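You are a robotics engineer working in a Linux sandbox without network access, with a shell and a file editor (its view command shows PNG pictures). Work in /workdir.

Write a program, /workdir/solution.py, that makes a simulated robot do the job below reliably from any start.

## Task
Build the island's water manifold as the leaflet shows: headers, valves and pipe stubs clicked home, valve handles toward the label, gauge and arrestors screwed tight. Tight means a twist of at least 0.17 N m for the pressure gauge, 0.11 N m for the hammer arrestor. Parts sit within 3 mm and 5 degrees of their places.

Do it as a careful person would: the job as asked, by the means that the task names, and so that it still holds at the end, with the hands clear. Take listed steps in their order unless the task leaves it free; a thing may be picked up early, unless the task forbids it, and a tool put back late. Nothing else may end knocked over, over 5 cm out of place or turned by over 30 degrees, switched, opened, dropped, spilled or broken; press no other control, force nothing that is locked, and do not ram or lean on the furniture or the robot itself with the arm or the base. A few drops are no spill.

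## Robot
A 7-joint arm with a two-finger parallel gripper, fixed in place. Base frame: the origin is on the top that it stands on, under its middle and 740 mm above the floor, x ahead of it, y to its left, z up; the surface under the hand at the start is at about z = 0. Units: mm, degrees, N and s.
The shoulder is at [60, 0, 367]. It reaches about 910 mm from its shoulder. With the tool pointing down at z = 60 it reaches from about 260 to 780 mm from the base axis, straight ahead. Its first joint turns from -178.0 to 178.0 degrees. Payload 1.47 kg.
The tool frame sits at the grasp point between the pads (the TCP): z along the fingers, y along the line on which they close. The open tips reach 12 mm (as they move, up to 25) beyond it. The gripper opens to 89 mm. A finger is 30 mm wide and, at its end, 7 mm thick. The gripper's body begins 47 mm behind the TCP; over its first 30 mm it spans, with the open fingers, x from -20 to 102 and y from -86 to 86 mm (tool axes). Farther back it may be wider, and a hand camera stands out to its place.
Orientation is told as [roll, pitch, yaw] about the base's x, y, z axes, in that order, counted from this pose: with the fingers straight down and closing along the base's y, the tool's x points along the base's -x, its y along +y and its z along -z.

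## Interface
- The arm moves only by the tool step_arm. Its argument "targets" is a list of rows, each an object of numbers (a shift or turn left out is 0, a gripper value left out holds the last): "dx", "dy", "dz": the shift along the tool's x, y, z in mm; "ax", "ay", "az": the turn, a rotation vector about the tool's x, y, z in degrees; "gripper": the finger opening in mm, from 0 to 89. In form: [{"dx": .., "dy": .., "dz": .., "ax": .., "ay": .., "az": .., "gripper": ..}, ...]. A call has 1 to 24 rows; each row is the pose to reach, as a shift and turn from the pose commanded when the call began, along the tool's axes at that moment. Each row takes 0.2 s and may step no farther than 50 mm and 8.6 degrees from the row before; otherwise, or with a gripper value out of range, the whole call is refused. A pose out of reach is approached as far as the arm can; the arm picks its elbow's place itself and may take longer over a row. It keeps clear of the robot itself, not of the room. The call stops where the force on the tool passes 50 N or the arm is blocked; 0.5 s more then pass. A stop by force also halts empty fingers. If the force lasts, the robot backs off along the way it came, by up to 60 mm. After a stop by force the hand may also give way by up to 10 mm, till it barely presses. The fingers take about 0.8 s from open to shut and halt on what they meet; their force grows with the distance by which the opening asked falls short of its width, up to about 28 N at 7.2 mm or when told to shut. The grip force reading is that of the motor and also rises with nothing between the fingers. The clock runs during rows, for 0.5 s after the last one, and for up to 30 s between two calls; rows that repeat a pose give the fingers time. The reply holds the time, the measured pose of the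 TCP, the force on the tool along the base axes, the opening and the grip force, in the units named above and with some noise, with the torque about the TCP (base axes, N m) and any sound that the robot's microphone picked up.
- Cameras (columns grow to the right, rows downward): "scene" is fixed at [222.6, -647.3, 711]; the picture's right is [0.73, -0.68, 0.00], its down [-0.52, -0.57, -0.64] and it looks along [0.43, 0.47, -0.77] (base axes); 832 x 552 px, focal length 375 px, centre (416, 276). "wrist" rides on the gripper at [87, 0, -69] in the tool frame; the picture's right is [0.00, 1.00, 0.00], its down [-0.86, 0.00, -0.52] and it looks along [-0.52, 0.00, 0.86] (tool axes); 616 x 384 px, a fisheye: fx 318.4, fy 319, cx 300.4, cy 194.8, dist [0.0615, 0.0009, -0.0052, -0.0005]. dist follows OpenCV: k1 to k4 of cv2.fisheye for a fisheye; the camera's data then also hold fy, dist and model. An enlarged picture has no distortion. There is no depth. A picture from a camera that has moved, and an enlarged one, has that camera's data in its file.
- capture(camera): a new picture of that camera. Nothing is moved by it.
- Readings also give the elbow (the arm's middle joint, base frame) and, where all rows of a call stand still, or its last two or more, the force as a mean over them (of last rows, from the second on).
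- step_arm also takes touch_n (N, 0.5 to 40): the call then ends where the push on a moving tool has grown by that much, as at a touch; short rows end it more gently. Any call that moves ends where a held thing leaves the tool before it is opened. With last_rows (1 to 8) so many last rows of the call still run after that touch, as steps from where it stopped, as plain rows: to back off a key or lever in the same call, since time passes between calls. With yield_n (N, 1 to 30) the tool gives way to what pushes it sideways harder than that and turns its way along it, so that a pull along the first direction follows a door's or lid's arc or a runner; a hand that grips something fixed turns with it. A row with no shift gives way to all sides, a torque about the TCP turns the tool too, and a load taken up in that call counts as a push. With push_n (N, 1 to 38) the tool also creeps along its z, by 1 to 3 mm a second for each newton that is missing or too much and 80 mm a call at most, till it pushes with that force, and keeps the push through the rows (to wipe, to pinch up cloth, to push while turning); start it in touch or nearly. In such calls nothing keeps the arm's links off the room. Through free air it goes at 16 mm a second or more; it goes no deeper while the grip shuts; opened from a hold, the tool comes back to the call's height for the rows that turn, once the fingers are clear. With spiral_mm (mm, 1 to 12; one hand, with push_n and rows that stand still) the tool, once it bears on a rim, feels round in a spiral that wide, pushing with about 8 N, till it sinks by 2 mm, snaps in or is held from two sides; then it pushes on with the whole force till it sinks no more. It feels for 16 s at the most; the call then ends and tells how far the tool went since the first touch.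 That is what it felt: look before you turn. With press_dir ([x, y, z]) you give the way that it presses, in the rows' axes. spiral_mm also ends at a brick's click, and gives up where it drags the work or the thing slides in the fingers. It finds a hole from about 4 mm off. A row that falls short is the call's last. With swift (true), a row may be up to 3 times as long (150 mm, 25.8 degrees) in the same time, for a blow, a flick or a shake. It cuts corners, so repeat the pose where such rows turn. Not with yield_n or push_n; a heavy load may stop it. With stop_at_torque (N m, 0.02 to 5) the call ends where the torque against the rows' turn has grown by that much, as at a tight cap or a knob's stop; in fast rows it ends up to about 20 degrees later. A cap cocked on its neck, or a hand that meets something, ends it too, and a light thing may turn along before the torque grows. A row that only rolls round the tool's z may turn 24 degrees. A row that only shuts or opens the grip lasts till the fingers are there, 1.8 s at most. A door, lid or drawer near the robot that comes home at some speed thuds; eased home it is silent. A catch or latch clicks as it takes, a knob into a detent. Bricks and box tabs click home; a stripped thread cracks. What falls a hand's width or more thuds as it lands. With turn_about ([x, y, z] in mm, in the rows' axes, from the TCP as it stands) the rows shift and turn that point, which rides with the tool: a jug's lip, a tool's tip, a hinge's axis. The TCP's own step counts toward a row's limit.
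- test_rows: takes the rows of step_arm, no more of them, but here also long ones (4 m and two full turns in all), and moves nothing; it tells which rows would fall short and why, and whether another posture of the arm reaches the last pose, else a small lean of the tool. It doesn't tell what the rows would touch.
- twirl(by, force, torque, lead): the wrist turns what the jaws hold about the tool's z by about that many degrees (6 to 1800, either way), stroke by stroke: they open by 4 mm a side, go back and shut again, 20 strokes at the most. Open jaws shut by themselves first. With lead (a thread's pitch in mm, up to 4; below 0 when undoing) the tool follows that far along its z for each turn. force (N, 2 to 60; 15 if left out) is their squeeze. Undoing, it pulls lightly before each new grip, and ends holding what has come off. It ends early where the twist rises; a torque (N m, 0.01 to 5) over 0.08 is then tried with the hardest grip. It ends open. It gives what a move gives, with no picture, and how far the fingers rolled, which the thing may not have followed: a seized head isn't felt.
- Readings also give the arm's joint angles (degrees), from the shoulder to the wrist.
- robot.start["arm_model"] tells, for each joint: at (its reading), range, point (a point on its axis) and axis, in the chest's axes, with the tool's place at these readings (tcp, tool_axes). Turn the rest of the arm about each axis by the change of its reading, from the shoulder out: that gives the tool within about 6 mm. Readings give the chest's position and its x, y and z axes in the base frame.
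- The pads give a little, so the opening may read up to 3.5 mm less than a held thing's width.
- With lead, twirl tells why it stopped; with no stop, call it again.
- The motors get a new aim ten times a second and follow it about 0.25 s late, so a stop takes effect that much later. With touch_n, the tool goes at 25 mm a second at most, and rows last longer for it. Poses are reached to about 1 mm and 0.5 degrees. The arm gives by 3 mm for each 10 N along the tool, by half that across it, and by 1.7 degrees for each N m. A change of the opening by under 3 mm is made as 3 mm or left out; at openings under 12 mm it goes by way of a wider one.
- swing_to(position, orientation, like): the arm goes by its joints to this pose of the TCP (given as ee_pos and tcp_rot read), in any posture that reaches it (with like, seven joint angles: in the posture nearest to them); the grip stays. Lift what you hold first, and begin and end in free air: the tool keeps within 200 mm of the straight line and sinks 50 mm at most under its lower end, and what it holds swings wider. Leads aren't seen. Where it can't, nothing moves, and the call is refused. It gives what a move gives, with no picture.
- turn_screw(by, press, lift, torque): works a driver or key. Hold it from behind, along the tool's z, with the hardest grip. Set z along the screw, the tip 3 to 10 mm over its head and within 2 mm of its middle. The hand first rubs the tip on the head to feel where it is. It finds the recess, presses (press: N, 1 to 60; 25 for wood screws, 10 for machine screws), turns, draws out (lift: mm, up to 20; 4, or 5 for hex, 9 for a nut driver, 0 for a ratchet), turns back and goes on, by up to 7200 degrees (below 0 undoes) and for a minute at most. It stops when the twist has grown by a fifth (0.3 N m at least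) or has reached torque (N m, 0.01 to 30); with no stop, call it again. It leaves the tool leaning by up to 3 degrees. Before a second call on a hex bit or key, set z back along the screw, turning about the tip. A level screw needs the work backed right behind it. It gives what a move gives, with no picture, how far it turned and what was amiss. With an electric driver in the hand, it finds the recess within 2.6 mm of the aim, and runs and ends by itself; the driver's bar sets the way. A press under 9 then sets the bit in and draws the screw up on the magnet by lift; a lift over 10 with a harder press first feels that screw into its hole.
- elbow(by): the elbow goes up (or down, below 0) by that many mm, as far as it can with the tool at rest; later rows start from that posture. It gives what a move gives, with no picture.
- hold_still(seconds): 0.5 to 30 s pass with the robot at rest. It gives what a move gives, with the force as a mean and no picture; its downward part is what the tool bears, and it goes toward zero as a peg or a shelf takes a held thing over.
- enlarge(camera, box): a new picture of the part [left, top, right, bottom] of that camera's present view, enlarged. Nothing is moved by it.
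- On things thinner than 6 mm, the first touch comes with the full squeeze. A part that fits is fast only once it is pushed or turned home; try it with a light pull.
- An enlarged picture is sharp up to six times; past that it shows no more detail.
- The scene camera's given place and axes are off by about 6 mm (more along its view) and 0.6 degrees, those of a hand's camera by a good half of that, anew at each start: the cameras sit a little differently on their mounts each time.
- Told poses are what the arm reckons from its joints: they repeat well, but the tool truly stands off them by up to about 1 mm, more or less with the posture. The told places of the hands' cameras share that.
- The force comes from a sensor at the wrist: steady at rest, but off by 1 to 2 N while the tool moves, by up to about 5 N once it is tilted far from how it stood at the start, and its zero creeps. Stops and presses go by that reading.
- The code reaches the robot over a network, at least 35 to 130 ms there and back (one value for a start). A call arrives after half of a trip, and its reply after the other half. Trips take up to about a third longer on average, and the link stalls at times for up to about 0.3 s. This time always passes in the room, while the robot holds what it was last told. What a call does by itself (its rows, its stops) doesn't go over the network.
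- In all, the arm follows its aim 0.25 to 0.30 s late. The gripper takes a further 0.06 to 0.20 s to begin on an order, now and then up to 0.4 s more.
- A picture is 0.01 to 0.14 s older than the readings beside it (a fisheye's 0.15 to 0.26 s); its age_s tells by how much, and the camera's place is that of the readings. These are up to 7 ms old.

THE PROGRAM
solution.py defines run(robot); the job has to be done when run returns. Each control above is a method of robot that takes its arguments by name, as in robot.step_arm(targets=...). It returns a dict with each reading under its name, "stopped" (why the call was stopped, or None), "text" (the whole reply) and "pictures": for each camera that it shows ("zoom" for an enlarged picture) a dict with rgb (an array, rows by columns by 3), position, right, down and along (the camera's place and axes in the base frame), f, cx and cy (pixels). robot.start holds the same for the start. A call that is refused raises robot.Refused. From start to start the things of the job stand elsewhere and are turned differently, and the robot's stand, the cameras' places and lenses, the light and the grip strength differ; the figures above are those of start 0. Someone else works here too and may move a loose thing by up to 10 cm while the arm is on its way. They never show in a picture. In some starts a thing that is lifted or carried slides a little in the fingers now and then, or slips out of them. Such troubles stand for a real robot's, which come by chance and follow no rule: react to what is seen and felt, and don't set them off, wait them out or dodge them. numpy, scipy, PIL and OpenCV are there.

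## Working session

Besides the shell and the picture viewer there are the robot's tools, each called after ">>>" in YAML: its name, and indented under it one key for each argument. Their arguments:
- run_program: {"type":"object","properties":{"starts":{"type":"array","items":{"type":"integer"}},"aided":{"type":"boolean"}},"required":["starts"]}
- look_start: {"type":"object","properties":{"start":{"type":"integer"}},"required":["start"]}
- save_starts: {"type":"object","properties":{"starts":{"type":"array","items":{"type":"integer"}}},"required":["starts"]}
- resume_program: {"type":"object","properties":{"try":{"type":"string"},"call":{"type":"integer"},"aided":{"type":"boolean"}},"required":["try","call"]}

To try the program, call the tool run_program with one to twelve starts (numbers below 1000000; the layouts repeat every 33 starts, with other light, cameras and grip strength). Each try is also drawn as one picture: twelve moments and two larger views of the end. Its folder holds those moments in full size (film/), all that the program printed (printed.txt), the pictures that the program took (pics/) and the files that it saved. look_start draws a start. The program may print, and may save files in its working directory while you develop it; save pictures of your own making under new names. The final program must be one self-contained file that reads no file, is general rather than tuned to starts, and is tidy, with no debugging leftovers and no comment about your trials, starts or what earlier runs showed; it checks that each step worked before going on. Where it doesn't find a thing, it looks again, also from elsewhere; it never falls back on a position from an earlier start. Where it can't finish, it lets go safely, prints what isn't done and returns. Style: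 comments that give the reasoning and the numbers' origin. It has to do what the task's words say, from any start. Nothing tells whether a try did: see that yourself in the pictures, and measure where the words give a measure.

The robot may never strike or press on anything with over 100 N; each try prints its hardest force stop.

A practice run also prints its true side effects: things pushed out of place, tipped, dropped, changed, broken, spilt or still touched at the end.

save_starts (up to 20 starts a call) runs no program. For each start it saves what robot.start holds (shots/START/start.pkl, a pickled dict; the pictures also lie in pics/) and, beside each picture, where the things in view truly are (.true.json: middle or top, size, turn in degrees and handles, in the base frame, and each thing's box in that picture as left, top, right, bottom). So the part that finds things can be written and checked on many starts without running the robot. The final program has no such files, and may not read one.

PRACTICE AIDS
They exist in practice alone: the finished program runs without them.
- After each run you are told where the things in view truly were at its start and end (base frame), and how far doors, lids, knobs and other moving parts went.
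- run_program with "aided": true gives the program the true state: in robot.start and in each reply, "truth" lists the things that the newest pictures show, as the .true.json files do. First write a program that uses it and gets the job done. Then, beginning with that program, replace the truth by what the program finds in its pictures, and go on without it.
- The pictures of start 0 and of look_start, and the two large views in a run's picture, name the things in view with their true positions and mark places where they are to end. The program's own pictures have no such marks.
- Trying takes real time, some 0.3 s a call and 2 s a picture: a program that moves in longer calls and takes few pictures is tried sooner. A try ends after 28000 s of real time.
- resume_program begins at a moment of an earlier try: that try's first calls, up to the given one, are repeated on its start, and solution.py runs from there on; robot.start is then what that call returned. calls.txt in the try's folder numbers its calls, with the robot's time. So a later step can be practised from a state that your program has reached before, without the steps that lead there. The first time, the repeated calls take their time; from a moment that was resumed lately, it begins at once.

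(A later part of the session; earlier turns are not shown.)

```bash
cd /workdir && cat src/35_search.py src/40_kinematics.py
```

```text
# ---------------------------------------------------------------------------------------------
# Finding things
# ---------------------------------------------------------------------------------------------

PAIRS = 64
BENCH = (680, 500)  # what lies farther than this from the board's middle is off the bench
# Support and likeness add up to 1.3 or more for a thing in plain view, and under 1 for look-alikes.
SURE, LIKELY = 1.25, 1.05


@functools.cache
def probes(kind, rest, lean):
    """Pairs of points, one on a material and one just off it, as a slanting look would see them.

    lean is the look's slope in quarters. Returns the materials' numbers and points in the kind's
    own frame: first all inner ones, then all outer ones.
    """
    look = inverse(kind.rests[rest]) @ frame((0, 0, 0), (lean[0] / 4, lean[1] / 4, -1), X)
    corners = carry(inverse(look), kind.corners)
    gap = max(3.5, kind.radius / 18)
    step = np.sqrt(np.ptp(corners[:, 0]) * np.ptp(corners[:, 1])) / 40
    low, high = corners.min(0) - gap - 3 * step, corners.max(0) + gap + 3 * step
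    grid = np.stack(np.meshgrid(np.arange(low[0], high[0], step), np.arange(low[1], high[1], step),
                                [low[2]], indexing="ij"), -1)[:, :, 0]
    depth, piece = first_hit([(kind.solids, inverse(look))], grid.reshape(-1, 3), Z[None])
    seen = np.array([solid.colour for solid in kind.solids] + [""])[piece].reshape(grid.shape[:2])
    groups = []
    for number, material in enumerate(MATERIALS):
        if (seen == material).sum() < 6:
            continue
        inset, nearest = distance_transform_edt(seen == material, return_indices=True)
        inner = np.argwhere((inset >= min(gap / 2 / step + 0.5, 0.7 * inset.max()))
                            & (inset <= 2 * gap / step))
        rim = nearest[:, inner[:, 0], inner[:, 1]].T
        outer = np.rint(rim + unit(rim - inner) * (gap / step - 0.5)).astype(int)
        keep = seen[tuple(outer.T)] != material
        level = depth.reshape(seen.shape)[tuple(inner.T)][:, None] * Z
        groups.append(np.column_stack([np.full(len(inner), number), grid[tuple(inner.T)] + level,
                                       grid[tuple(outer.T)] + level])[keep])
    # Small patches tell much for their size, so each material counts by the root of its area.
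    shares = np.concatenate([np.full(len(group), max(1, len(group)) ** -0.5) for group in groups])
    chosen = np.vstack(groups)[np.random.default_rng(0).choice(len(shares), PAIRS, p=shares / shares.sum())]
    return np.tile(chosen[:, 0].astype(int), 2), carry(look, np.vstack([chosen[:, 1:4], chosen[:, 4:]]))


def probe_pixels(view, kind, T):
    """The materials and pixels of the probes for a thing at this pose."""
    rest = int(np.argmax([R[2, :3] @ T[2, :3] for R in kind.rests]))
    ray = kind.rests[rest][:3, :3] @ T[:3, :3].T @ (T[:3, 3] - view.eye)
    lean = np.clip(np.rint(4 * ray[:2] / max(-ray[2], 1)), -6, 6)
    materials, points = probes(kind, rest, tuple(lean))
    return materials, view.pixels(carry(T, points))


def contrasts(maps, materials, pixels):
    """For each pair: how much more the inner pixel shows the material. NaN where one is hidden."""
    at = np.clip(np.rint(pixels).astype(int), 0, np.array(maps.shape[:0:-1]) - 1)
    values = maps[materials, at[..., 1], at[..., 0]]
    return np.clip(values[..., :PAIRS] - values[..., PAIRS:], 0, 1)


def likeness(views, kind, T):
    """How well (0 to 1) the views show the thing there, and how much of it the best one takes in."""
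    totals, weights, best = np.zeros(len(MATERIALS)), np.full(len(MATERIALS), 1e-9), 0.0
    for view in views:
        materials, pixels = probe_pixels(view, kind, T)
        values = contrasts(view.maps, materials, pixels)
        seen = np.isfinite(values)
        nearness = (400 / np.linalg.norm(T[:3, 3] - view.eye)) ** 4
        np.add.at(totals, materials[:PAIRS][seen], nearness * values[seen])
        np.add.at(weights, materials[:PAIRS][seen], nearness)
        best = max(best, seen.mean())
    # A look-alike mostly lacks one of the materials, so the weakest of the main ones counts extra.
    weakest = (totals / weights)[weights > 0.12 * weights.sum()].min()
    return 0.7 * totals.sum() / weights.sum() + 0.3 * weakest, best


def sweep(view, kind, rest, level, free):
    """Tries a resting thing at all free pixels and turns. Returns the best (score, pose) pairs."""
    R = kind.rests[rest]
    above = carry(R, kind.solids[0].middle) + 400 * Z
    key = kind.solids[first_hit([(kind.solids, R)], above, -Z[None])[1][0]]
    key = kind.solids[0] if key.colour == "plain" else key
    anchor = carry(R, key.middle)
    size = kind.radius * view.focal[0] / view.eye[2]  # in pixels
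    stride = max(2, int(size / 28))
    shown = view.maps[MATERIALS.index(key.colour)]
    shown = np.nan_to_num(shown, nan=np.nanmedian(shown))
    if key.colour in ("white", "black"):
        shown = shown - cv2.blur(shown, (int(4 * size),) * 2)
    free = free & (cv2.dilate(shown, np.ones((5, 5))) > 0.4)  # spread over glare and print
    seeds = np.argwhere(free[::stride, ::stride])[:, ::-1] * stride
    step = np.clip(500 / kind.radius, 4, 12)
    yaws = [0] if kind.round and abs(R[2, 2]) > 0.99 else np.arange(0, 360, step)
    turned = [turn(Z, yaw) @ shifted(R, -anchor) for yaw in yaws]
    tiles = seeds // (20 * min(stride, 3)) @ [1, 1000]
    found = []
    for tile in np.unique(tiles):
        own = seeds[tiles == tile]
        place = view.on_level(own.mean(0), level + anchor[2])
        materials, pixels = zip(*[probe_pixels(view, kind, shifted(T, place)) for T in turned])
        values = contrasts(view.maps, np.array(materials), pixels + (own - own.mean(0))[:, None, None])
        scores = np.nan_to_num(values, nan=0.2).mean(-1)
        places = view.on_level(own, level + anchor[2])
        for _ in range(2):
            seed, yaw = np.unravel_index(scores.argmax(), scores.shape)
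            found.append((scores[seed, yaw], shifted(turned[yaw], places[seed])))
            scores[np.linalg.norm(places - places[seed], axis=1) < 20] = 0
    return [entry for entry in found if entry[0] > 0.27]


def resting_freedoms(kind, T, slack=1.0):
    """A thing slides and turns freely on its surface; slack lets it lean or lie higher."""
    middle = T[:3, 3]
    lean = slack * 60 / kind.radius
    freedoms = [(X, None, 10), (Y, None, 10), (Z, None, slack * 40 / kind.radius), (Z, middle, 10),
                (X, middle, lean), (Y, middle, lean)]
    return freedoms + ([(T[:3, 2], middle, 8 * slack)] if kind.name == "valve" else [])


class Thing:
    """A thing that has been seen. Once built in, it is no longer free to be anywhere else."""

    def __init__(self, kind, T, built=False):
        self.kind, self.pose, self.built = kind, T, built
        self.clicked, self.mishaps = False, 0

    @property
    def body(self):
        return self.kind.solids, self.pose

    @property
    def place(self):
        return self.pose[:3, 3]

    @property
    def points(self):
        return carry(self.pose, self.kind.points)

    def gap(self, points):
        """How far each point lies outside the thing."""
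        own = carry(inverse(self.pose), points)
        return np.min([solid.outside(own) for solid in self.kind.solids], axis=0)


def neighbours(things, kind, T):
    """The bodies that are near enough to hide a part of a thing at this pose."""
    return [thing.body for thing in things
            if np.linalg.norm(thing.place - T[:3, 3]) < thing.kind.radius + kind.radius + 60
            or thing.kind is LEAFLET]


def overlap(one, other):
    """Whether a piece of one lies in the other. Stubs do stand in their holder."""
    cores = carry(one.pose, [solid.middle for solid in one.kind.solids])
    return other.gap(cores).min() < 1 and (one.kind.name, other.kind) != ("stub", PIPE_HOLDER)


def alike(kind, A, B):
    """Whether two poses show the same thing lying the same way."""
    here, there = (carry(T, [solid.middle for solid in kind.solids]) for T in (A, B))
    apart = np.linalg.norm(here[:, None] - there, axis=2).min(1).max()
    return apart < max(10, kind.radius / 8) and abs(abs(A[2, 2]) - abs(B[2, 2])) < 0.3


def best_views(views, kind, T, count):
    def worth(view):
        return likeness([view], kind, T)[1] ** 2 * view.focal[0] / np.linalg.norm(T[:3, 3] - view.eye)
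    return sorted(views, key=worth, reverse=True)[:count]


def locate(views, kind, known, wanted, least=LIKELY):
    """Finds up to so many more things of this kind. The views have the known ones struck out."""
    boards = [thing for thing in known if thing.kind is BOARD]
    checked = []

    def check(rests):
        candidates = []
        if kind is LEAFLET and boards:
            # It is too large and too printed for the sweep to be sure of; it faces the work.
            candidates = [(1, boards[0].pose @ pose((x, y, -BOARD_TOP)) @ turn(Z, yaw)) for x, y, yaw in
                          itertools.product(range(-120, 121, 20), range(150, 311, 20), range(-20, 21, 4))]
        for view in views:
            on_board = view.covered([board.body for board in boards])
            for rest in rests:
                candidates += sweep(view, kind, rest, 0, view.unexplained & ~on_board)
                candidates += sweep(view, kind, rest, BOARD_TOP, view.unexplained & on_board)
        candidates = [entry for entry in candidates
                      if all((np.abs(carry(inverse(board.pose), entry[1][:3, 3])[:2]) < BENCH).all()
                             for board in boards)]
        candidates.sort(key=lambda entry: -entry[0] - likeness(views, kind, entry[1])[0])
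        tried = []
        for _, T in candidates:
            if any(overlap(Thing(kind, T), thing) for thing in known) or any(alike(kind, T, old) for old in tried):
                continue
            fitted, met = fit(best_views(views, kind, T, 3), kind.solids, T, resting_freedoms(kind, T),
                              max(6, kind.radius / 12), neighbours(known, kind, T))
            tried.append(T)
            checked.append((met + likeness(views, kind, fitted)[0], Thing(kind, fitted)))
            note(kind, "candidate", fitted[:3, 3], fitted[:3, 2], round(met, 2), round(checked[-1][0] - met, 2))  #DBG
            if len(tried) >= (wanted + 2 if len(best(SURE)) == wanted else 3 * wanted + 6):
                break

    def best(least):
        chosen = []
        for merit, thing in sorted(checked, key=lambda entry: -entry[0]):
            if merit > least and not any(overlap(thing, other) for other in chosen):
                chosen.append(thing)
        return chosen[:wanted]

    check(range(kind.usual))
    if len(best(LIKELY)) < wanted and len(kind.rests) > kind.usual:
        check(range(kind.usual, len(kind.rests)))
    found = best(least)
    for view in views:
        view.strike_out(found)
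    return found


def in_view(view, thing, others):
    """The share of a thing that a view takes in, with nothing else in front of it."""
    points = thing.points[::len(thing.kind.points) // 80]
    depths = np.linalg.norm(points - view.eye, axis=1)
    nearer = first_hit(others + view.hiders, view.eye, unit(points - view.eye))[0] < depths - 2
    return (view.shows(view.pixels(points)) & ~nearer).mean()


def at_rest(kind, T, level):
    """The pose nearest to T in which the thing rests on a surface at this height."""
    def unlike(rest):
        tipped = abs(rest[2, 2] - T[2, 2]) if kind.round else angle_between(rest[2, :3], T[2, :3]) / 57
        return tipped + abs(level + rest[2, 3] - T[2, 3]) / 100

    if kind.name in ("valve", "stub") and min(kind.rests, key=lambda rest: -rest[2, :3] @ T[2, :3])[2, :3] @ T[2, :3] < 0.3:
        T = T @ END_OVER_END
    rest = min(kind.rests, key=unlike)
    lengthwise = 2 if abs(rest[2, 2]) < 0.9 else 0
    yaw = azimuth(T[:3, lengthwise]) - azimuth(rest[:3, lengthwise])
    return pose((*T[:2, 3], level)) @ turn(Z, yaw) @ rest


def refit(views, thing, others, level):
    """A loose thing's pose and support: resting on this level, unless it clearly leans on something."""
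    kind = thing.kind
    T = at_rest(kind, thing.pose, level)
    flat, flat_met = fit(views, kind.solids, T, resting_freedoms(kind, T, 0.5), 7, others)
    if flat_met > 0.62:
        return flat, flat_met
    tipped, met = fit(views, kind.solids, thing.pose, resting_freedoms(kind, thing.pose, 4), 7, others)
    possible = carry(tipped, kind.corners)[:, 2].min() > level - 2
    return (tipped, met) if possible and met > flat_met + 0.15 else (flat, flat_met)


def refit_held(view, kind, T, width, others):
    """The pose of a part in the fingers that should be at T, or None if it can't be made out.

    Between the pads it can slide, tip about the closing line, and roll about its own axis.
    """
    across, closing, along = view.tool[:3, :3].T
    pads = carry(view.tool, Z * (fingertip(width) - 8))
    axis = T[:3, 0 if kind.name == "header" else 2]

    def attempt(start, slack):
        freedoms = [(across, None, slack), (along, None, slack), (closing, None, 0.4),
                    (closing, pads, 1.5 * slack), (across, pads, 0.3), (along, pads, 0.3)]
        rolling = [] if kind.round else [(start[:3, 0 if kind.name == "header" else 2], start[:3, 3], slack)]
        fitted, share = fit([view], kind.solids, start, freedoms + rolling, 2.5 * slack, others, LEN)
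        # Poses are compared by length of rim, since one that hides half of the part has a high share.
        return Outline(view, kind.solids, fitted, others).search(1.5, LEN).matched(fitted), share, fitted

    length, share, fitted = attempt(T, 1)
    note("  hold", kind, "still", length, share, off(T, fitted))  #DBG
    if share < GOOD:
        starts = [turn(closing, tip, pads) @ shifted(T, axis * slide)
                  for tip, slide in itertools.product((0, -12, 12, -26, 26), (0, -8, 8))]
        slid = max((attempt(start, 3) for start in starts), key=lambda entry: entry[0])
        note("  hold", kind, "slid", *slid[:2], off(T, slid[2]))  #DBG
        if slid[0] > GAIN * length:
            length, share, fitted = slid
    if share < 0.4:
        return None
    # The picture and the plan of the grasp are each good to about 0.7 mm.
    moved = np.linalg.norm(carry(fitted, kind.corners) - carry(T, kind.corners), axis=1).mean()
    return blend(T, fitted, 0.5 + 0.5 * ramp(moved, 1.5, 3.5))


LEN, GOOD, GAIN = True, 0.72, 1.2
def bench_grey(pictures):
    """The camera's colour cast, from the grey bench that fills most of the pictures' middles."""
    rgb = np.vstack([cv2.blur(np.float32(rgb), (5, 5))[60:-60:4, 120:-120:4].reshape(-1, 3)
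                     for rgb in pictures])
    rgb = rgb[(rgb.min(1) > 35) & (rgb.max(1) < 235)]
    tints = rgb / rgb.mean(1, keepdims=True)
    grey = np.ones(3)
    for spread in (0.4, 0.25, 0.15, 0.1):
        grey = np.median(tints[np.ptp(tints / grey, axis=1) < spread], axis=0)
    return grey

# ---------------------------------------------------------------------------------------------
# The arm's kinematics (link vectors and ranges as robot.start["arm_model"] gives them)
# ---------------------------------------------------------------------------------------------

SHOULDER = np.array([60.0, 0, 367])
UPPER_ARM = np.array([52.5, 0, 293])
FOREARM = np.array([-77.5, 0, 342.5])
WRIST_TO_TOOL = np.array([-76, 0, 246.8])
RANGES = np.array([[-175, 175], [-116, 118], [-175, 175], [-3, 181], [-175, 175], [-95, 178],
                   [-175, 175]])
FINGERS_DOWN = pose(rotation=np.diag([-1.0, 1, -1]))  # where roll, pitch and yaw count from


def about(axis, radians):
    """Rotation matrices about the y (1) or z (2) axis, for an array of angles."""
    a, b = (axis + 1) % 3, (axis + 2) % 3
    R = np.zeros(np.shape(radians) + (3, 3))
    R[..., axis, axis] = 1
    R[..., a, a] = R[..., b, b] = np.cos(radians)
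    R[..., b, a] = np.sin(radians)
    R[..., a, b] = -R[..., b, a]
    return R


def forward(joints):
    """For rows of joint angles: the tool's poses, and the frames of the forearm and the wrist."""
    a = np.radians(np.atleast_2d(joints)).T
    upper = about(2, a[0]) @ about(1, a[1]) @ about(2, a[2])
    fore = upper @ about(1, a[3])
    wrist = fore @ about(2, a[4]) @ about(1, a[5])
    frames = np.tile(np.eye(4), (3, a.shape[1], 1, 1))
    frames[:, :, :3, :3] = wrist @ about(2, a[6] + np.pi), fore, wrist
    frames[1, :, :3, 3] = SHOULDER + upper @ UPPER_ARM
    frames[2, :, :3, 3] = frames[1, :, :3, 3] + fore @ FOREARM
    frames[0, :, :3, 3] = frames[2, :, :3, 3] + wrist @ WRIST_TO_TOOL
    return frames


def postures(T, rolls=np.arange(-168.0, 169, 2)):
    """Joint angles that give this tool pose: for each angle of the last joint, in closed form.

    The last joint fixes the wrist's centre, its distance from the shoulder fixes the elbow's
    angle, and the arm then swivels till the forearm stands square to the sixth joint's axis.
    """
    wrist = T[:3, :3] @ about(2, -np.radians(rolls) - np.pi)
    span = T[:3, 3] - wrist @ WRIST_TO_TOOL - SHOULDER
    upper, fore = np.linalg.norm(UPPER_ARM), np.linalg.norm(FOREARM)
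    cosine = ((span ** 2).sum(1) - upper ** 2 - fore ** 2) / (2 * upper * fore)
    bend = (np.arccos(np.clip(cosine, -1, 1)) + np.arctan2(UPPER_ARM[0], UPPER_ARM[2])
            - np.arctan2(FOREARM[0], FOREARM[2]))
    elbow = about(1, bend)
    own_span = unit(UPPER_ARM + elbow @ FOREARM)
    own_side = np.cross(Y, own_span)
    own = np.stack([own_span, own_side, np.cross(own_span, own_side)], 1)
    span, hinge = unit(span), wrist[:, :, 1]
    lean = (hinge * span).sum(1)
    across = unit(hinge - lean[:, None] * span)
    swivel = -(elbow[:, :, 2] * own_span).sum(1) * lean / (
        (elbow[:, :, 2] * own_side).sum(1) * (hinge * across).sum(1) + 1e-9)
    real = (np.abs(cosine) < 1) & (np.abs(swivel) < 1)
    rest = np.sqrt(np.clip(1 - swivel ** 2, 0, 1))[:, None] * np.cross(span, across)
    found = []
    for side in (swivel[:, None] * across + rest, swivel[:, None] * across - rest):
        A = np.stack([span, side, np.cross(span, side)], 2) @ own
        B = (A @ elbow).transpose(0, 2, 1) @ wrist
        for s in (1, -1):
            found.append(np.column_stack([
                np.arctan2(s * A[:, 1, 2], s * A[:, 0, 2]), s * np.arccos(np.clip(A[:, 2, 2], -1, 1)),
                np.arctan2(s * A[:, 2, 1], -s * A[:, 2, 0]), bend, np.arctan2(-B[:, 0, 1], B[:, 1, 1]),
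                np.arctan2(-B[:, 2, 0], B[:, 2, 2]), np.radians(rolls)])[real])
    joints = np.degrees(np.vstack(found))
    return joints[allowed(joints)]


def nearest_posture(T, joints, tolerance=0.3):
    """The posture that the arm comes to when it moves from these joint angles to T, or None."""
    joints = np.array(joints, float)
    for _ in range(20):
        tools = forward(joints + np.vstack([np.zeros(7), 0.01 * np.eye(7)]))[0]
        turns = Rotation.from_matrix(T[:3, :3] @ tools[:, :3, :3].transpose(0, 2, 1)).as_rotvec()
        misses = np.hstack([T[:3, 3] - tools[:, :3, 3], 300 * turns])
        if np.linalg.norm(misses[0]) < tolerance:
            return joints if allowed(joints[None])[0] else None
        free = ramp(room(joints), 3, 12)  # a joint near its end takes no part
        slopes = (misses[0] - misses[1:]) / 0.01 * free[:, None]
        step = free * (slopes @ np.linalg.solve(slopes.T @ slopes + 0.1 * tolerance * np.eye(6), misses[0]))
        joints += step / max(1, np.abs(step).max() / 4)
    return None


def allowed(joints):
    """Within range, and not of the kinds that swing_to refuses: elbow far back, hand folded in."""
    return ((room(joints).min(1) > 2) & (joints[:, 1] > -33) & (joints[:, 1] < 85)
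            & (np.abs(joints[:, 2]) < 100) & (joints[:, 5] < 120))


def room(joints):
    """Degrees left to the nearer end of each joint's range."""
    return np.minimum(joints - RANGES[:, 0], RANGES[:, 1] - joints)


def strain(joints):
    """Low for an easy posture: elbow up, wrist not flipped, no joint near its end, not stretched."""
    return ((joints[:, 2] / 50) ** 2 + (joints[:, 4] / 110) ** 2 + ramp(joints[:, 3], 50, 25) * 4
            + (ramp(room(joints), 22, 0) ** 2).sum(1) * 3)
```

```bash
cd /workdir && cat src/45_grasps.py src/50_planning.py
```

```text
# ---------------------------------------------------------------------------------------------
# Grasps
# ---------------------------------------------------------------------------------------------

class Grasp:
    """The tool's pose in a thing's frame, the width that it closes on, and how poor a hold it is."""

    def __init__(self, T, width, cost):
        self.pose, self.width, self.cost = T, width, cost


# Holds on round parts: the tool's slant from the part's axis, the height of the fingertips'
# middle on that axis, and a cost. A lying part has to be stood up, so its best holds slant by
# 50 to 60 degrees: the hand then clears both the bench and the header. On a valve the fingers
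# stay on the cuff, over the handle.
HOLDS = {
    "valve": (26.3, [(0, 12, 0), (25, 15, 0.3), (40, 18, 0.8), (50, 19.5, 0.3), (60, 21, 0), (70, 22.5, 0.3),
                     (90, 23.5, 0.5)]),
    "stub": (16, [(0, 27, 0), (20, 25, 0.2), (35, 22, 0.4), (50, 18, 0.6), (60, 12, 0.8), (90, 0, 1)]),
    "arrestor": (25, [(0, 29, 0), (25, 26, 0.2), (40, 12, 0.5), (50, 5, 0), (50, 22, 0.4), (60, 8, 0.1),
                      (60, 24, 0.5), (60, -10, 0.5), (70, 10, 0.5), (90, 5, 0.5), (90, 28, 1), (90, -12, 1),
                      (115, 8, 1), (130, 8, 1), (180, -14, 1)]),
    "gauge": (50.8, [(0, 13, 0), (20, 11, 0.1), (35, 10, 0.2), (50, 10, 0.4), (65, 11, 0.7), (90, 12, 1),
                     (120, 12, 0.5), (130, 11, 0.5), (150, 10, 0.5), (180, 8, 0.5)]),
}


def slanted(slant, height, depth, width, flip):
    """A hold on a cylinder about z, from its +x side; the tips' middle is depth past the axis."""
    tip = turn(Y, slant) @ frame((0, 0, 0), -Z, flip * X)
    return pose((-depth, 0, height)) @ tip @ pose(-Z * fingertip(width))


def round_grasps(kind, T):
    """Holds from all sides of a round part; of one that lies, only those from above."""
    width, holds = HOLDS[kind.name]
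    ends = (UPRIGHT, END_OVER_END) if kind.name in ("valve", "stub") else (UPRIGHT,)
    holds = list(itertools.product(ends, holds, (1, -1)))
    if abs(T[2, 2]) > 0.9:
        return [Grasp(end @ turn(Z, side) @ slanted(slant, height, 3 if slant % 180 else 0, width, flip), width, cost)
                for end, (slant, height, cost), flip in holds for side in range(0, 360 if slant % 180 else 180, 20)]
    found = []

    def add(end, side, hold, width, cost, spare):
        """Draws the hold back, by spare at most, till the fingers stay 2.2 mm over the bench."""
        turned = end @ turn(Z, azimuth((T @ end)[2, :3]) + side)
        tips = np.vstack([solid.corners for opening in (width, width + 8) for solid in finger_shapes(opening)])
        back = max(0, 2.2 - carry(T @ turned @ hold, tips)[:, 2].min()) / (T @ turned)[2, 0]
        if back < spare:
            found.append(Grasp(turned @ pose(X * back) @ hold, width, cost + 2 * ramp(back / spare, 0.5, 1)))

    for (end, (slant, height, cost), flip), side in itertools.product(holds, (0, -10, 10, -20, 20, -30, 30)):
        # The lower corner of a tip, 15 mm from its middle, has to pass the axis by 2 mm.
        spare = 2 + 15 * abs(np.cos(np.radians(slant)))
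        add(end, side, slanted(slant, height, 4, width, flip), width, cost + abs(side) / 30, spare)
    if kind.name == "valve":
        # One that lies along a wall, or far out, can still be taken by its two ends.
        for side, aside, flip in itertools.product(range(-48, 49, 8), (0, -7, 7, -13, 13), (1, -1)):
            hold = frame((fingertip(60) - 8, aside, 0), -X, flip * Y)
            add(UPRIGHT, side, hold, 60, 1 + abs(aside) / 15 + abs(side) / 60, 14)
    return found


@functools.cache
def header_grasps(kind):
    """Holds on the tube. Its weight and its two clips both have their middle near x = 5."""
    found = []
    for x, roll, pitch, flip in itertools.product(
            (5, -6, -18, 18, 30, 41, 55, -35), (0, -20, 20, -38, 38, -52, 52, -70, 70, -90, 90),
            (0, -20, 20, -35, 35), (1, -1)):
        hold = turn(X, roll) @ turn(Y, -90) @ slanted(90 + pitch, -x, 6 if roll % 90 == 0 else 3, 28.4, flip)
        found.append(Grasp(hold, 28.4, abs(x - 5) / 30 + abs(pitch) / 40 + abs(roll) / 50))
    return found


def grasps(kind, T):
    """The grasps of a thing at this pose that come from above, the firmest first."""
    found = []
    for grasp in header_grasps(kind) if kind.name == "header" else round_grasps(kind, T):
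        tilt = angle_between((T @ grasp.pose)[:3, 2], -Z)
        if tilt < 62:
            found.append(Grasp(grasp.pose, grasp.width, grasp.cost + ramp(tilt, 42, 62)))
    return sorted(found, key=lambda grasp: grasp.cost)

# ---------------------------------------------------------------------------------------------
# Planning
# ---------------------------------------------------------------------------------------------

LIFT = 70  # straight moves to and from a thing are this long
SIDE_LIMIT = 700  # the bench ends 600 mm each side of the board; a wall and a next bench follow
CAMERA = frame((87, 0, -69), (-0.517, 0, 0.856), Y)  # in the tool frame
STAND_POINTS = np.vstack([solid.surface(9) for solid in STAND])
# The arm as balls: (frame of forward(), centre, radius).
ARM_BALLS = [(1, (0, 0, 0), 72), (1, (-70, 0, 70), 60), (1, (-77, 0, 150), 55), (1, (-77, 0, 230), 55),
             (2, (0, 0, 0), 62), (2, (-76, 0, 0), 58), (2, (-76, 0, 45), 46)]


@functools.cache
def hand_points(width, coarse=False):
    """Points on the fingers, and on the rest of the hand, in the tool frame."""
    shapes = finger_shapes(width)
    return (np.vstack([solid.surface(9 if coarse else 3) for solid in shapes[:4]]),
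            np.vstack([solid.surface(18 if coarse else 9) for solid in shapes[4:] + HAND_BODY]))


@functools.cache
def own_tree(kind):
    return cKDTree(kind.points)


def leaves_room(kind, grasp):
    """Whether the hand, 3 mm a side from the hold, is clear of the thing's other parts."""
    fingers, body = (carry(grasp.pose, points) for points in hand_points(round(grasp.width + 6)))
    return (own_tree(kind).query(fingers, distance_upper_bound=2)[0].min() > 1.5
            and own_tree(kind).query(body, distance_upper_bound=6)[0].min() > 5)


class Stance:
    """A pose of the tool at a thing, with the opening, the way out and the posture at its end."""

    def __init__(self, tool, opening, way, joints, cost):
        self.tool, self.opening, self.way, self.joints, self.cost = tool, opening, way, joints, cost

    @property
    def above(self):
        return shifted(self.tool, self.way * LIFT)


class Space:
    """What the robot has to keep clear of: the things, its own stand, the bench and the sides."""

    def __init__(self, things, floor=0):
        self.things, self.floor = things, floor
        self.board = next((thing.pose for thing in things if thing.kind is BOARD), None)
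        self.tree = cKDTree(np.vstack([STAND_POINTS] + [thing.points for thing in things]))
        self.known = {}

    def gaps(self, points, limit):
        """Each point's distance from all but the bench, up to the limit."""
        gaps = np.minimum(self.tree.query(points, distance_upper_bound=limit)[0], limit)
        if self.board is not None:
            gaps = np.minimum(gaps, SIDE_LIMIT - np.abs((points - self.board[:3, 3]) @ self.board[:3, 0]))
        return gaps

    def arm_gaps(self, joints, held):
        """For rows of joint angles: the arm's distance from all else, and from these points of the hand."""
        frames = forward(joints)
        centres = np.stack([frames[k, :, :3, :3] @ centre + frames[k, :, :3, 3] for k, centre, _ in ARM_BALLS], 1)
        radii = np.array([radius for _, _, radius in ARM_BALLS])
        gaps = (np.minimum(self.gaps(centres, 130), centres[..., 2] - self.floor) - radii).min(1)
        upper_arm = SHOULDER + np.linspace(0, 1, 5)[:, None] * (frames[1, :, None, :3, 3] - SHOULDER)
        links = np.concatenate([upper_arm, centres[:, 1:4]], 1) - frames[0, :, None, :3, 3]
        own = cKDTree(held).query(links @ frames[0, :, :3, :3])[0].min(1) - 58
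        return np.minimum(gaps, own)

    def hand_cost(self, T, width, way):
        """0 where the hand has ample room all the way out from this pose, inf where it has none."""
        fingers, body = (carry(T, points) for points in hand_points(width))
        if fingers[:, 2].min() < 1.2 or body[:, 2].min() < 6:
            return np.inf
        finger_gap, body_gap = 4.5, 16
        for out in (0, 12, 30, 50, LIFT):
            finger_gap = min(finger_gap, self.gaps(fingers + out * way, finger_gap).min())
            body_gap = min(body_gap, self.gaps(body + out * way, body_gap).min())
            if finger_gap < 1.5 or body_gap < 5:
                return np.inf
        return 2 * ramp(finger_gap, 4.5, 1.5) ** 2 + 2 * ramp(body_gap, 16, 5) ** 2

    def posture(self, T, way, width):
        """The cost of the easiest posture at T, and that posture at the end of the way out."""
        options = postures(T)
        if len(options):
            gaps = self.arm_gaps(options, hand_points(width, True)[1])
            costs = np.where(gaps > 5, strain(options) + 2 * ramp(gaps, 30, 5) ** 2, np.inf)
            above = nearest_posture(shifted(T, way * LIFT), options[costs.argmin()])
            if above is not None:
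                return costs.min(), above
        return np.inf, None

    def stance(self, T, width):
        """How the hand can close on, or let go of, something this wide at T; None if it can't."""
        key = (width, T.round(1).tobytes())
            self.known[key] = None
            way = unit(Z - T[:3, 1] * T[2, 1])  # as near to straight up as the fingers allow
            tight, wide = round(width + 6), round(width + 11)
            # Wide fingers forgive more, but only the tight ones show that nothing else lies between.
            if self.hand_cost(T, tight, way) < np.inf:
                cost, opening = min((self.hand_cost(T, wide, way), wide), (self.hand_cost(T, tight, way), tight))
                effort, joints = self.posture(T, way, opening)
                if effort < np.inf:
                    self.known[key] = Stance(T, opening, way, joints, cost + effort)

    def put(self, grasp, goals, joints=None):
        """The best (cost, goal, stance) for a thing in this grasp, of (cost, pose) goals; or None."""
        best = None
        for cost, goal in sorted(goals, key=lambda entry: entry[0]):
            if best and cost >= best[0] - 0.3:
                break
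            T = goal @ grasp.pose
            stance = self.stance(T, grasp.width) if T[2, 2] < -0.25 else None
            if stance:
                # Turning the wrist over needs a high, wide swing, which is best done empty-handed.
                swing = 0 if joints is None else np.abs(stance.joints - joints)[2:6].max() / 120
                if not best or cost + stance.cost + swing < best[0]:
                    best = (cost + stance.cost + swing, goal, stance)
        return best

    def transfer(self, kind, T, goals, first=False):
        """The best (cost, grasp, stance, goal) that takes a thing from T to a goal in one go, or None."""
        best = None
        for grasp in grasps(kind, T):
            if best and (first or grasp.cost > best[0] - 0.5):
                break
            if not any((goal @ grasp.pose)[2, 2] < -0.25 for _, goal in goals):
                continue
            pick = self.stance(T @ grasp.pose, grasp.width)
            if pick and (not best or grasp.cost + pick.cost < best[0] - 0.3) and leaves_room(kind, grasp):
                put = self.put(grasp, goals, pick.joints)
                if put and (not best or grasp.cost + pick.cost + put[0] < best[0]):
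                    best = (grasp.cost + pick.cost + put[0], grasp, pick, put[1])
        return best

    def pressing(self, point):
        """The stance for the shut fingertips on a point, as upright as is easy for the arm; or None."""
        best = (np.inf, None)
        for tilt in (0, 12, 24):
            for side, roll in itertools.product(range(0, 360 if tilt else 1, 60), range(0, 360, 45)):
                tip = pose(point) @ turn(heading(side), tilt) @ frame((0, 0, 0), -Z, heading(roll))
                stance = self.stance(tip @ pose(-Z * fingertip(0)), 0) if tilt / 8 < best[0] else None
                if stance and stance.cost + tilt / 8 < best[0]:
                    best = (stance.cost + tilt / 8, stance)
        return best[1]

    def stroke(self, T, width, wanted):
        """For turning what the tool holds at T about z: (start pose, posture above it, angle) or None.

        The angle has the sign of the wanted one, and is as much of it as the hand has room for.
        """
        opening = round(width + 10)
        turned = {spin: T @ turn(Z, spin) for spin in range(0, 360, 15)}
        costs = {spin: self.hand_cost(turned[spin], opening, Z) for spin in turned}
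        body = hand_points(opening, True)[1]
        best = None
        for first, count in itertools.product(turned, (10, 8, 6, 4, 2, 1)):
            angle = np.sign(wanted) * min(15 * count, abs(wanted))
            cost = (max(costs[(first + 15 * k * int(np.sign(wanted))) % 360] for k in range(count + 1))
                    + (min(abs(wanted), 150) - abs(angle)) / 40)
            if 15 * count > abs(wanted) + 29 or cost >= (best[0] if best else np.inf):
                continue
            options = postures(turned[first])
            ends = [options + np.eye(7)[6] * angle * share for share in (0, 0.5, 1)]
            if len(options):
                gaps = np.min([self.arm_gaps(joints, body) for joints in ends], axis=0)
                efforts = np.where(allowed(ends[-1]) & (gaps > 5), cost + 2 * ramp(gaps, 30, 5) ** 2
                                   + np.maximum(strain(ends[0]), strain(ends[-1])), np.inf)
                above = nearest_posture(shifted(turned[first], Z * 45), options[efforts.argmin()])
                if above is not None and efforts.min() < (best[0] if best else np.inf):
                    best = (efforts.min(), turned[first], above, angle)
        return best and best[1:]

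    def free_spots(self, near):
        """The four best places on the bench to set something down: roomy, in easy reach, near."""
        grid = np.stack(np.meshgrid(np.arange(-470, 471, 30), np.arange(-240, 301, 30), [-BOARD_TOP]), -1)
        spots = carry(self.board, grid.reshape(-1, 3))
        room = cKDTree(self.tree.data[:, :2]).query(spots[:, :2])[0]
        reach = np.linalg.norm((spots - SHOULDER)[:, :2], axis=1)
        worth = (np.minimum(room, 160) - np.maximum(np.abs(reach - 440) - 100, 0)
                 - 0.05 * np.linalg.norm(spots - near, axis=1))
        chosen = []
        for _ in range(4):
            chosen.append(spots[worth.argmax()])
            worth[np.linalg.norm(spots - chosen[-1], axis=1) < 110] = -np.inf
        return chosen

    def layovers(self, thing, goals):
        """(cost, pose) pairs for setting a thing down, by how well it can go on from there."""
        kind, found = thing.kind, []
        for spot in self.free_spots(thing.place):
            for rest, yaw in itertools.product(kind.perches, range(0, 360, 30)):
                T = pose(spot) @ turn(Z, yaw) @ rest
                if self.gaps(carry(T, kind.points), 25).min() < 25:
                    continue
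                onward = self.transfer(kind, T, goals, first=True) if goals else None
                found.append((onward[0] if onward else 20, T))
                if onward and kind.name == "header":
                    # Let go 14 degrees short of upright, it drops onto its feet.
                    found += [(onward[0] + 0.5, pose(spot) @ turn(Z, yaw) @ kind.resting(turn(X, lean)))
                              for lean in (-14, 14)]
            if sum(cost < 20 for cost, _ in found) >= 12:
                break
        return found

    def way_out(self, thing, tool, width):
        """The shifts that bring a held thing out from under the plate, if it lies there."""
        points = thing.points

        def roofed(shift, heights):
            return any(PLATE.outside(points + shift + Z * height).min() < 3 for height in heights)

        if not roofed(0, range(0, 105, 15)):
            return []
        hand = carry(tool, np.vstack(hand_points(round(width), True)))
        options = []
        for lift, length, bearing in itertools.product((26, 12, 2), (25, 50, 90, 140), range(0, 360, 30)):
            slide = Z * lift + heading(bearing) * length
            if roofed(0, [lift]) or roofed(slide - heading(bearing) * 8, range(0, 105, 15)):
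                continue
            path = [slide - heading(bearing) * length * share for share in (0.7, 0.35, 0)]
            if min(self.gaps(hand + shift, 5).min() for shift in path) == 5 and len(postures(shifted(tool, slide))):
                brushed = sum((self.gaps(points + shift, 3) < 3).sum() for shift in path)
                options.append((length + 5 * brushed - lift, lift, tuple(slide)))
        return [Z * min(options)[1], np.array(min(options)[2])] if options else None

    def route(self, start, end, width, load):
        """Joint angles to pass through from start to end, with these points of a held thing."""
        held = np.vstack(hand_points(round(width), True) + (load,))

        def gaps(joints):
            tools = forward(joints)[0]
            points = held @ tools[:, :3, :3].transpose(0, 2, 1) + tools[:, None, :3, 3]
            hand = np.minimum(self.gaps(points, 40), points[..., 2] - self.floor).min(1)
            return np.minimum(hand, self.arm_gaps(joints, held) + 15)

        @functools.cache
        def risk(a, b):
            steps = np.linspace(a, b, int(np.abs(np.subtract(a, b)).max() / 3) + 2)
            room = gaps(steps)
            return 60 * (ramp(room, 40, 10) ** 2).sum() if room.min() > least else np.inf

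        def ways_up(joints):
            """From a posture: as it is, or straight up; and from there with the elbow drawn high."""
            ways = [[joints]]
            for height in (70, 150, 240):
                above = nearest_posture(shifted(forward(joints)[0, 0], Z * height), ways[-1][-1], 20)
                ways += [ways[-1] + [above]] if above is not None else []
            for way, share in itertools.product(ways[::2], (0.4, 1)):
                high = way[-1].copy()
                high[[1, 3]] += share * ((min(high[1], -15), 105) - high[[1, 3]])
                high[5] -= (high - way[-1])[[1, 3]].sum() * np.cos(np.radians(high[4]))
                ways += [way + [high]] if allowed(high[None])[0] else []
            return ways

        def length(path):
            return np.abs(np.diff(path, axis=0)).max(1).sum() + 20 * len(path)

        least = min(12, gaps(np.array([start, end])).min() - 3)
        best, chosen = np.inf, None
        for path in sorted((out + back[::-1] for out in ways_up(start) for back in ways_up(end)), key=length):
            if length(path) > best:
                break
            cost = length(path) + sum(risk(tuple(a), tuple(b)) for a, b in itertools.pairwise(path))
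            if cost < best:
                best, chosen = cost, path[1:]
        return chosen

    def lookout(self, point, distance, joints, bearing=None, roll=None):
        """A posture from which the wrist camera sees the point: from above, or from this bearing."""
        hiders = [(STAND, np.eye(4))] + [thing.body for thing in self.things if thing.kind is LEAFLET]
        options = []
        for slant, side in [(0, 0)] + list(itertools.product((18, 35), range(0, 360, 45))):
            back = Z * np.cos(np.radians(slant)) + heading(side) * np.sin(np.radians(slant))
            wanted = Z if bearing is None else unit(Z + 0.55 * heading(bearing))
            eye = point + back * distance
            if first_hit(hiders, eye, -back[None])[0][0] < distance - 20:
                continue
            for turned in range(0, 360, 45):
                T = frame(eye, -back, heading(turned)) @ inverse(CAMERA)
                found = postures(T, np.arange(-168.0, 169, 4))
                if len(found):
                    costs = strain(found) + np.abs(found - joints).max(1) / 150
                    twist = 0 if roll is None else angle_between(heading(turned), heading(roll)) / 30
                    options.append((costs.min() + angle_between(back, wanted) / 12 + twist, found[costs.argmin()]))
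        hand = np.vstack(hand_points(89, True))
        for _, option in sorted(options, key=lambda entry: entry[0]):
            points = carry(forward(option)[0, 0], hand)
            if min(self.gaps(points, 30).min(), points[:, 2].min() - self.floor, self.arm_gaps(option, hand)[0] + 10) > 25:
                return option
        return None
```

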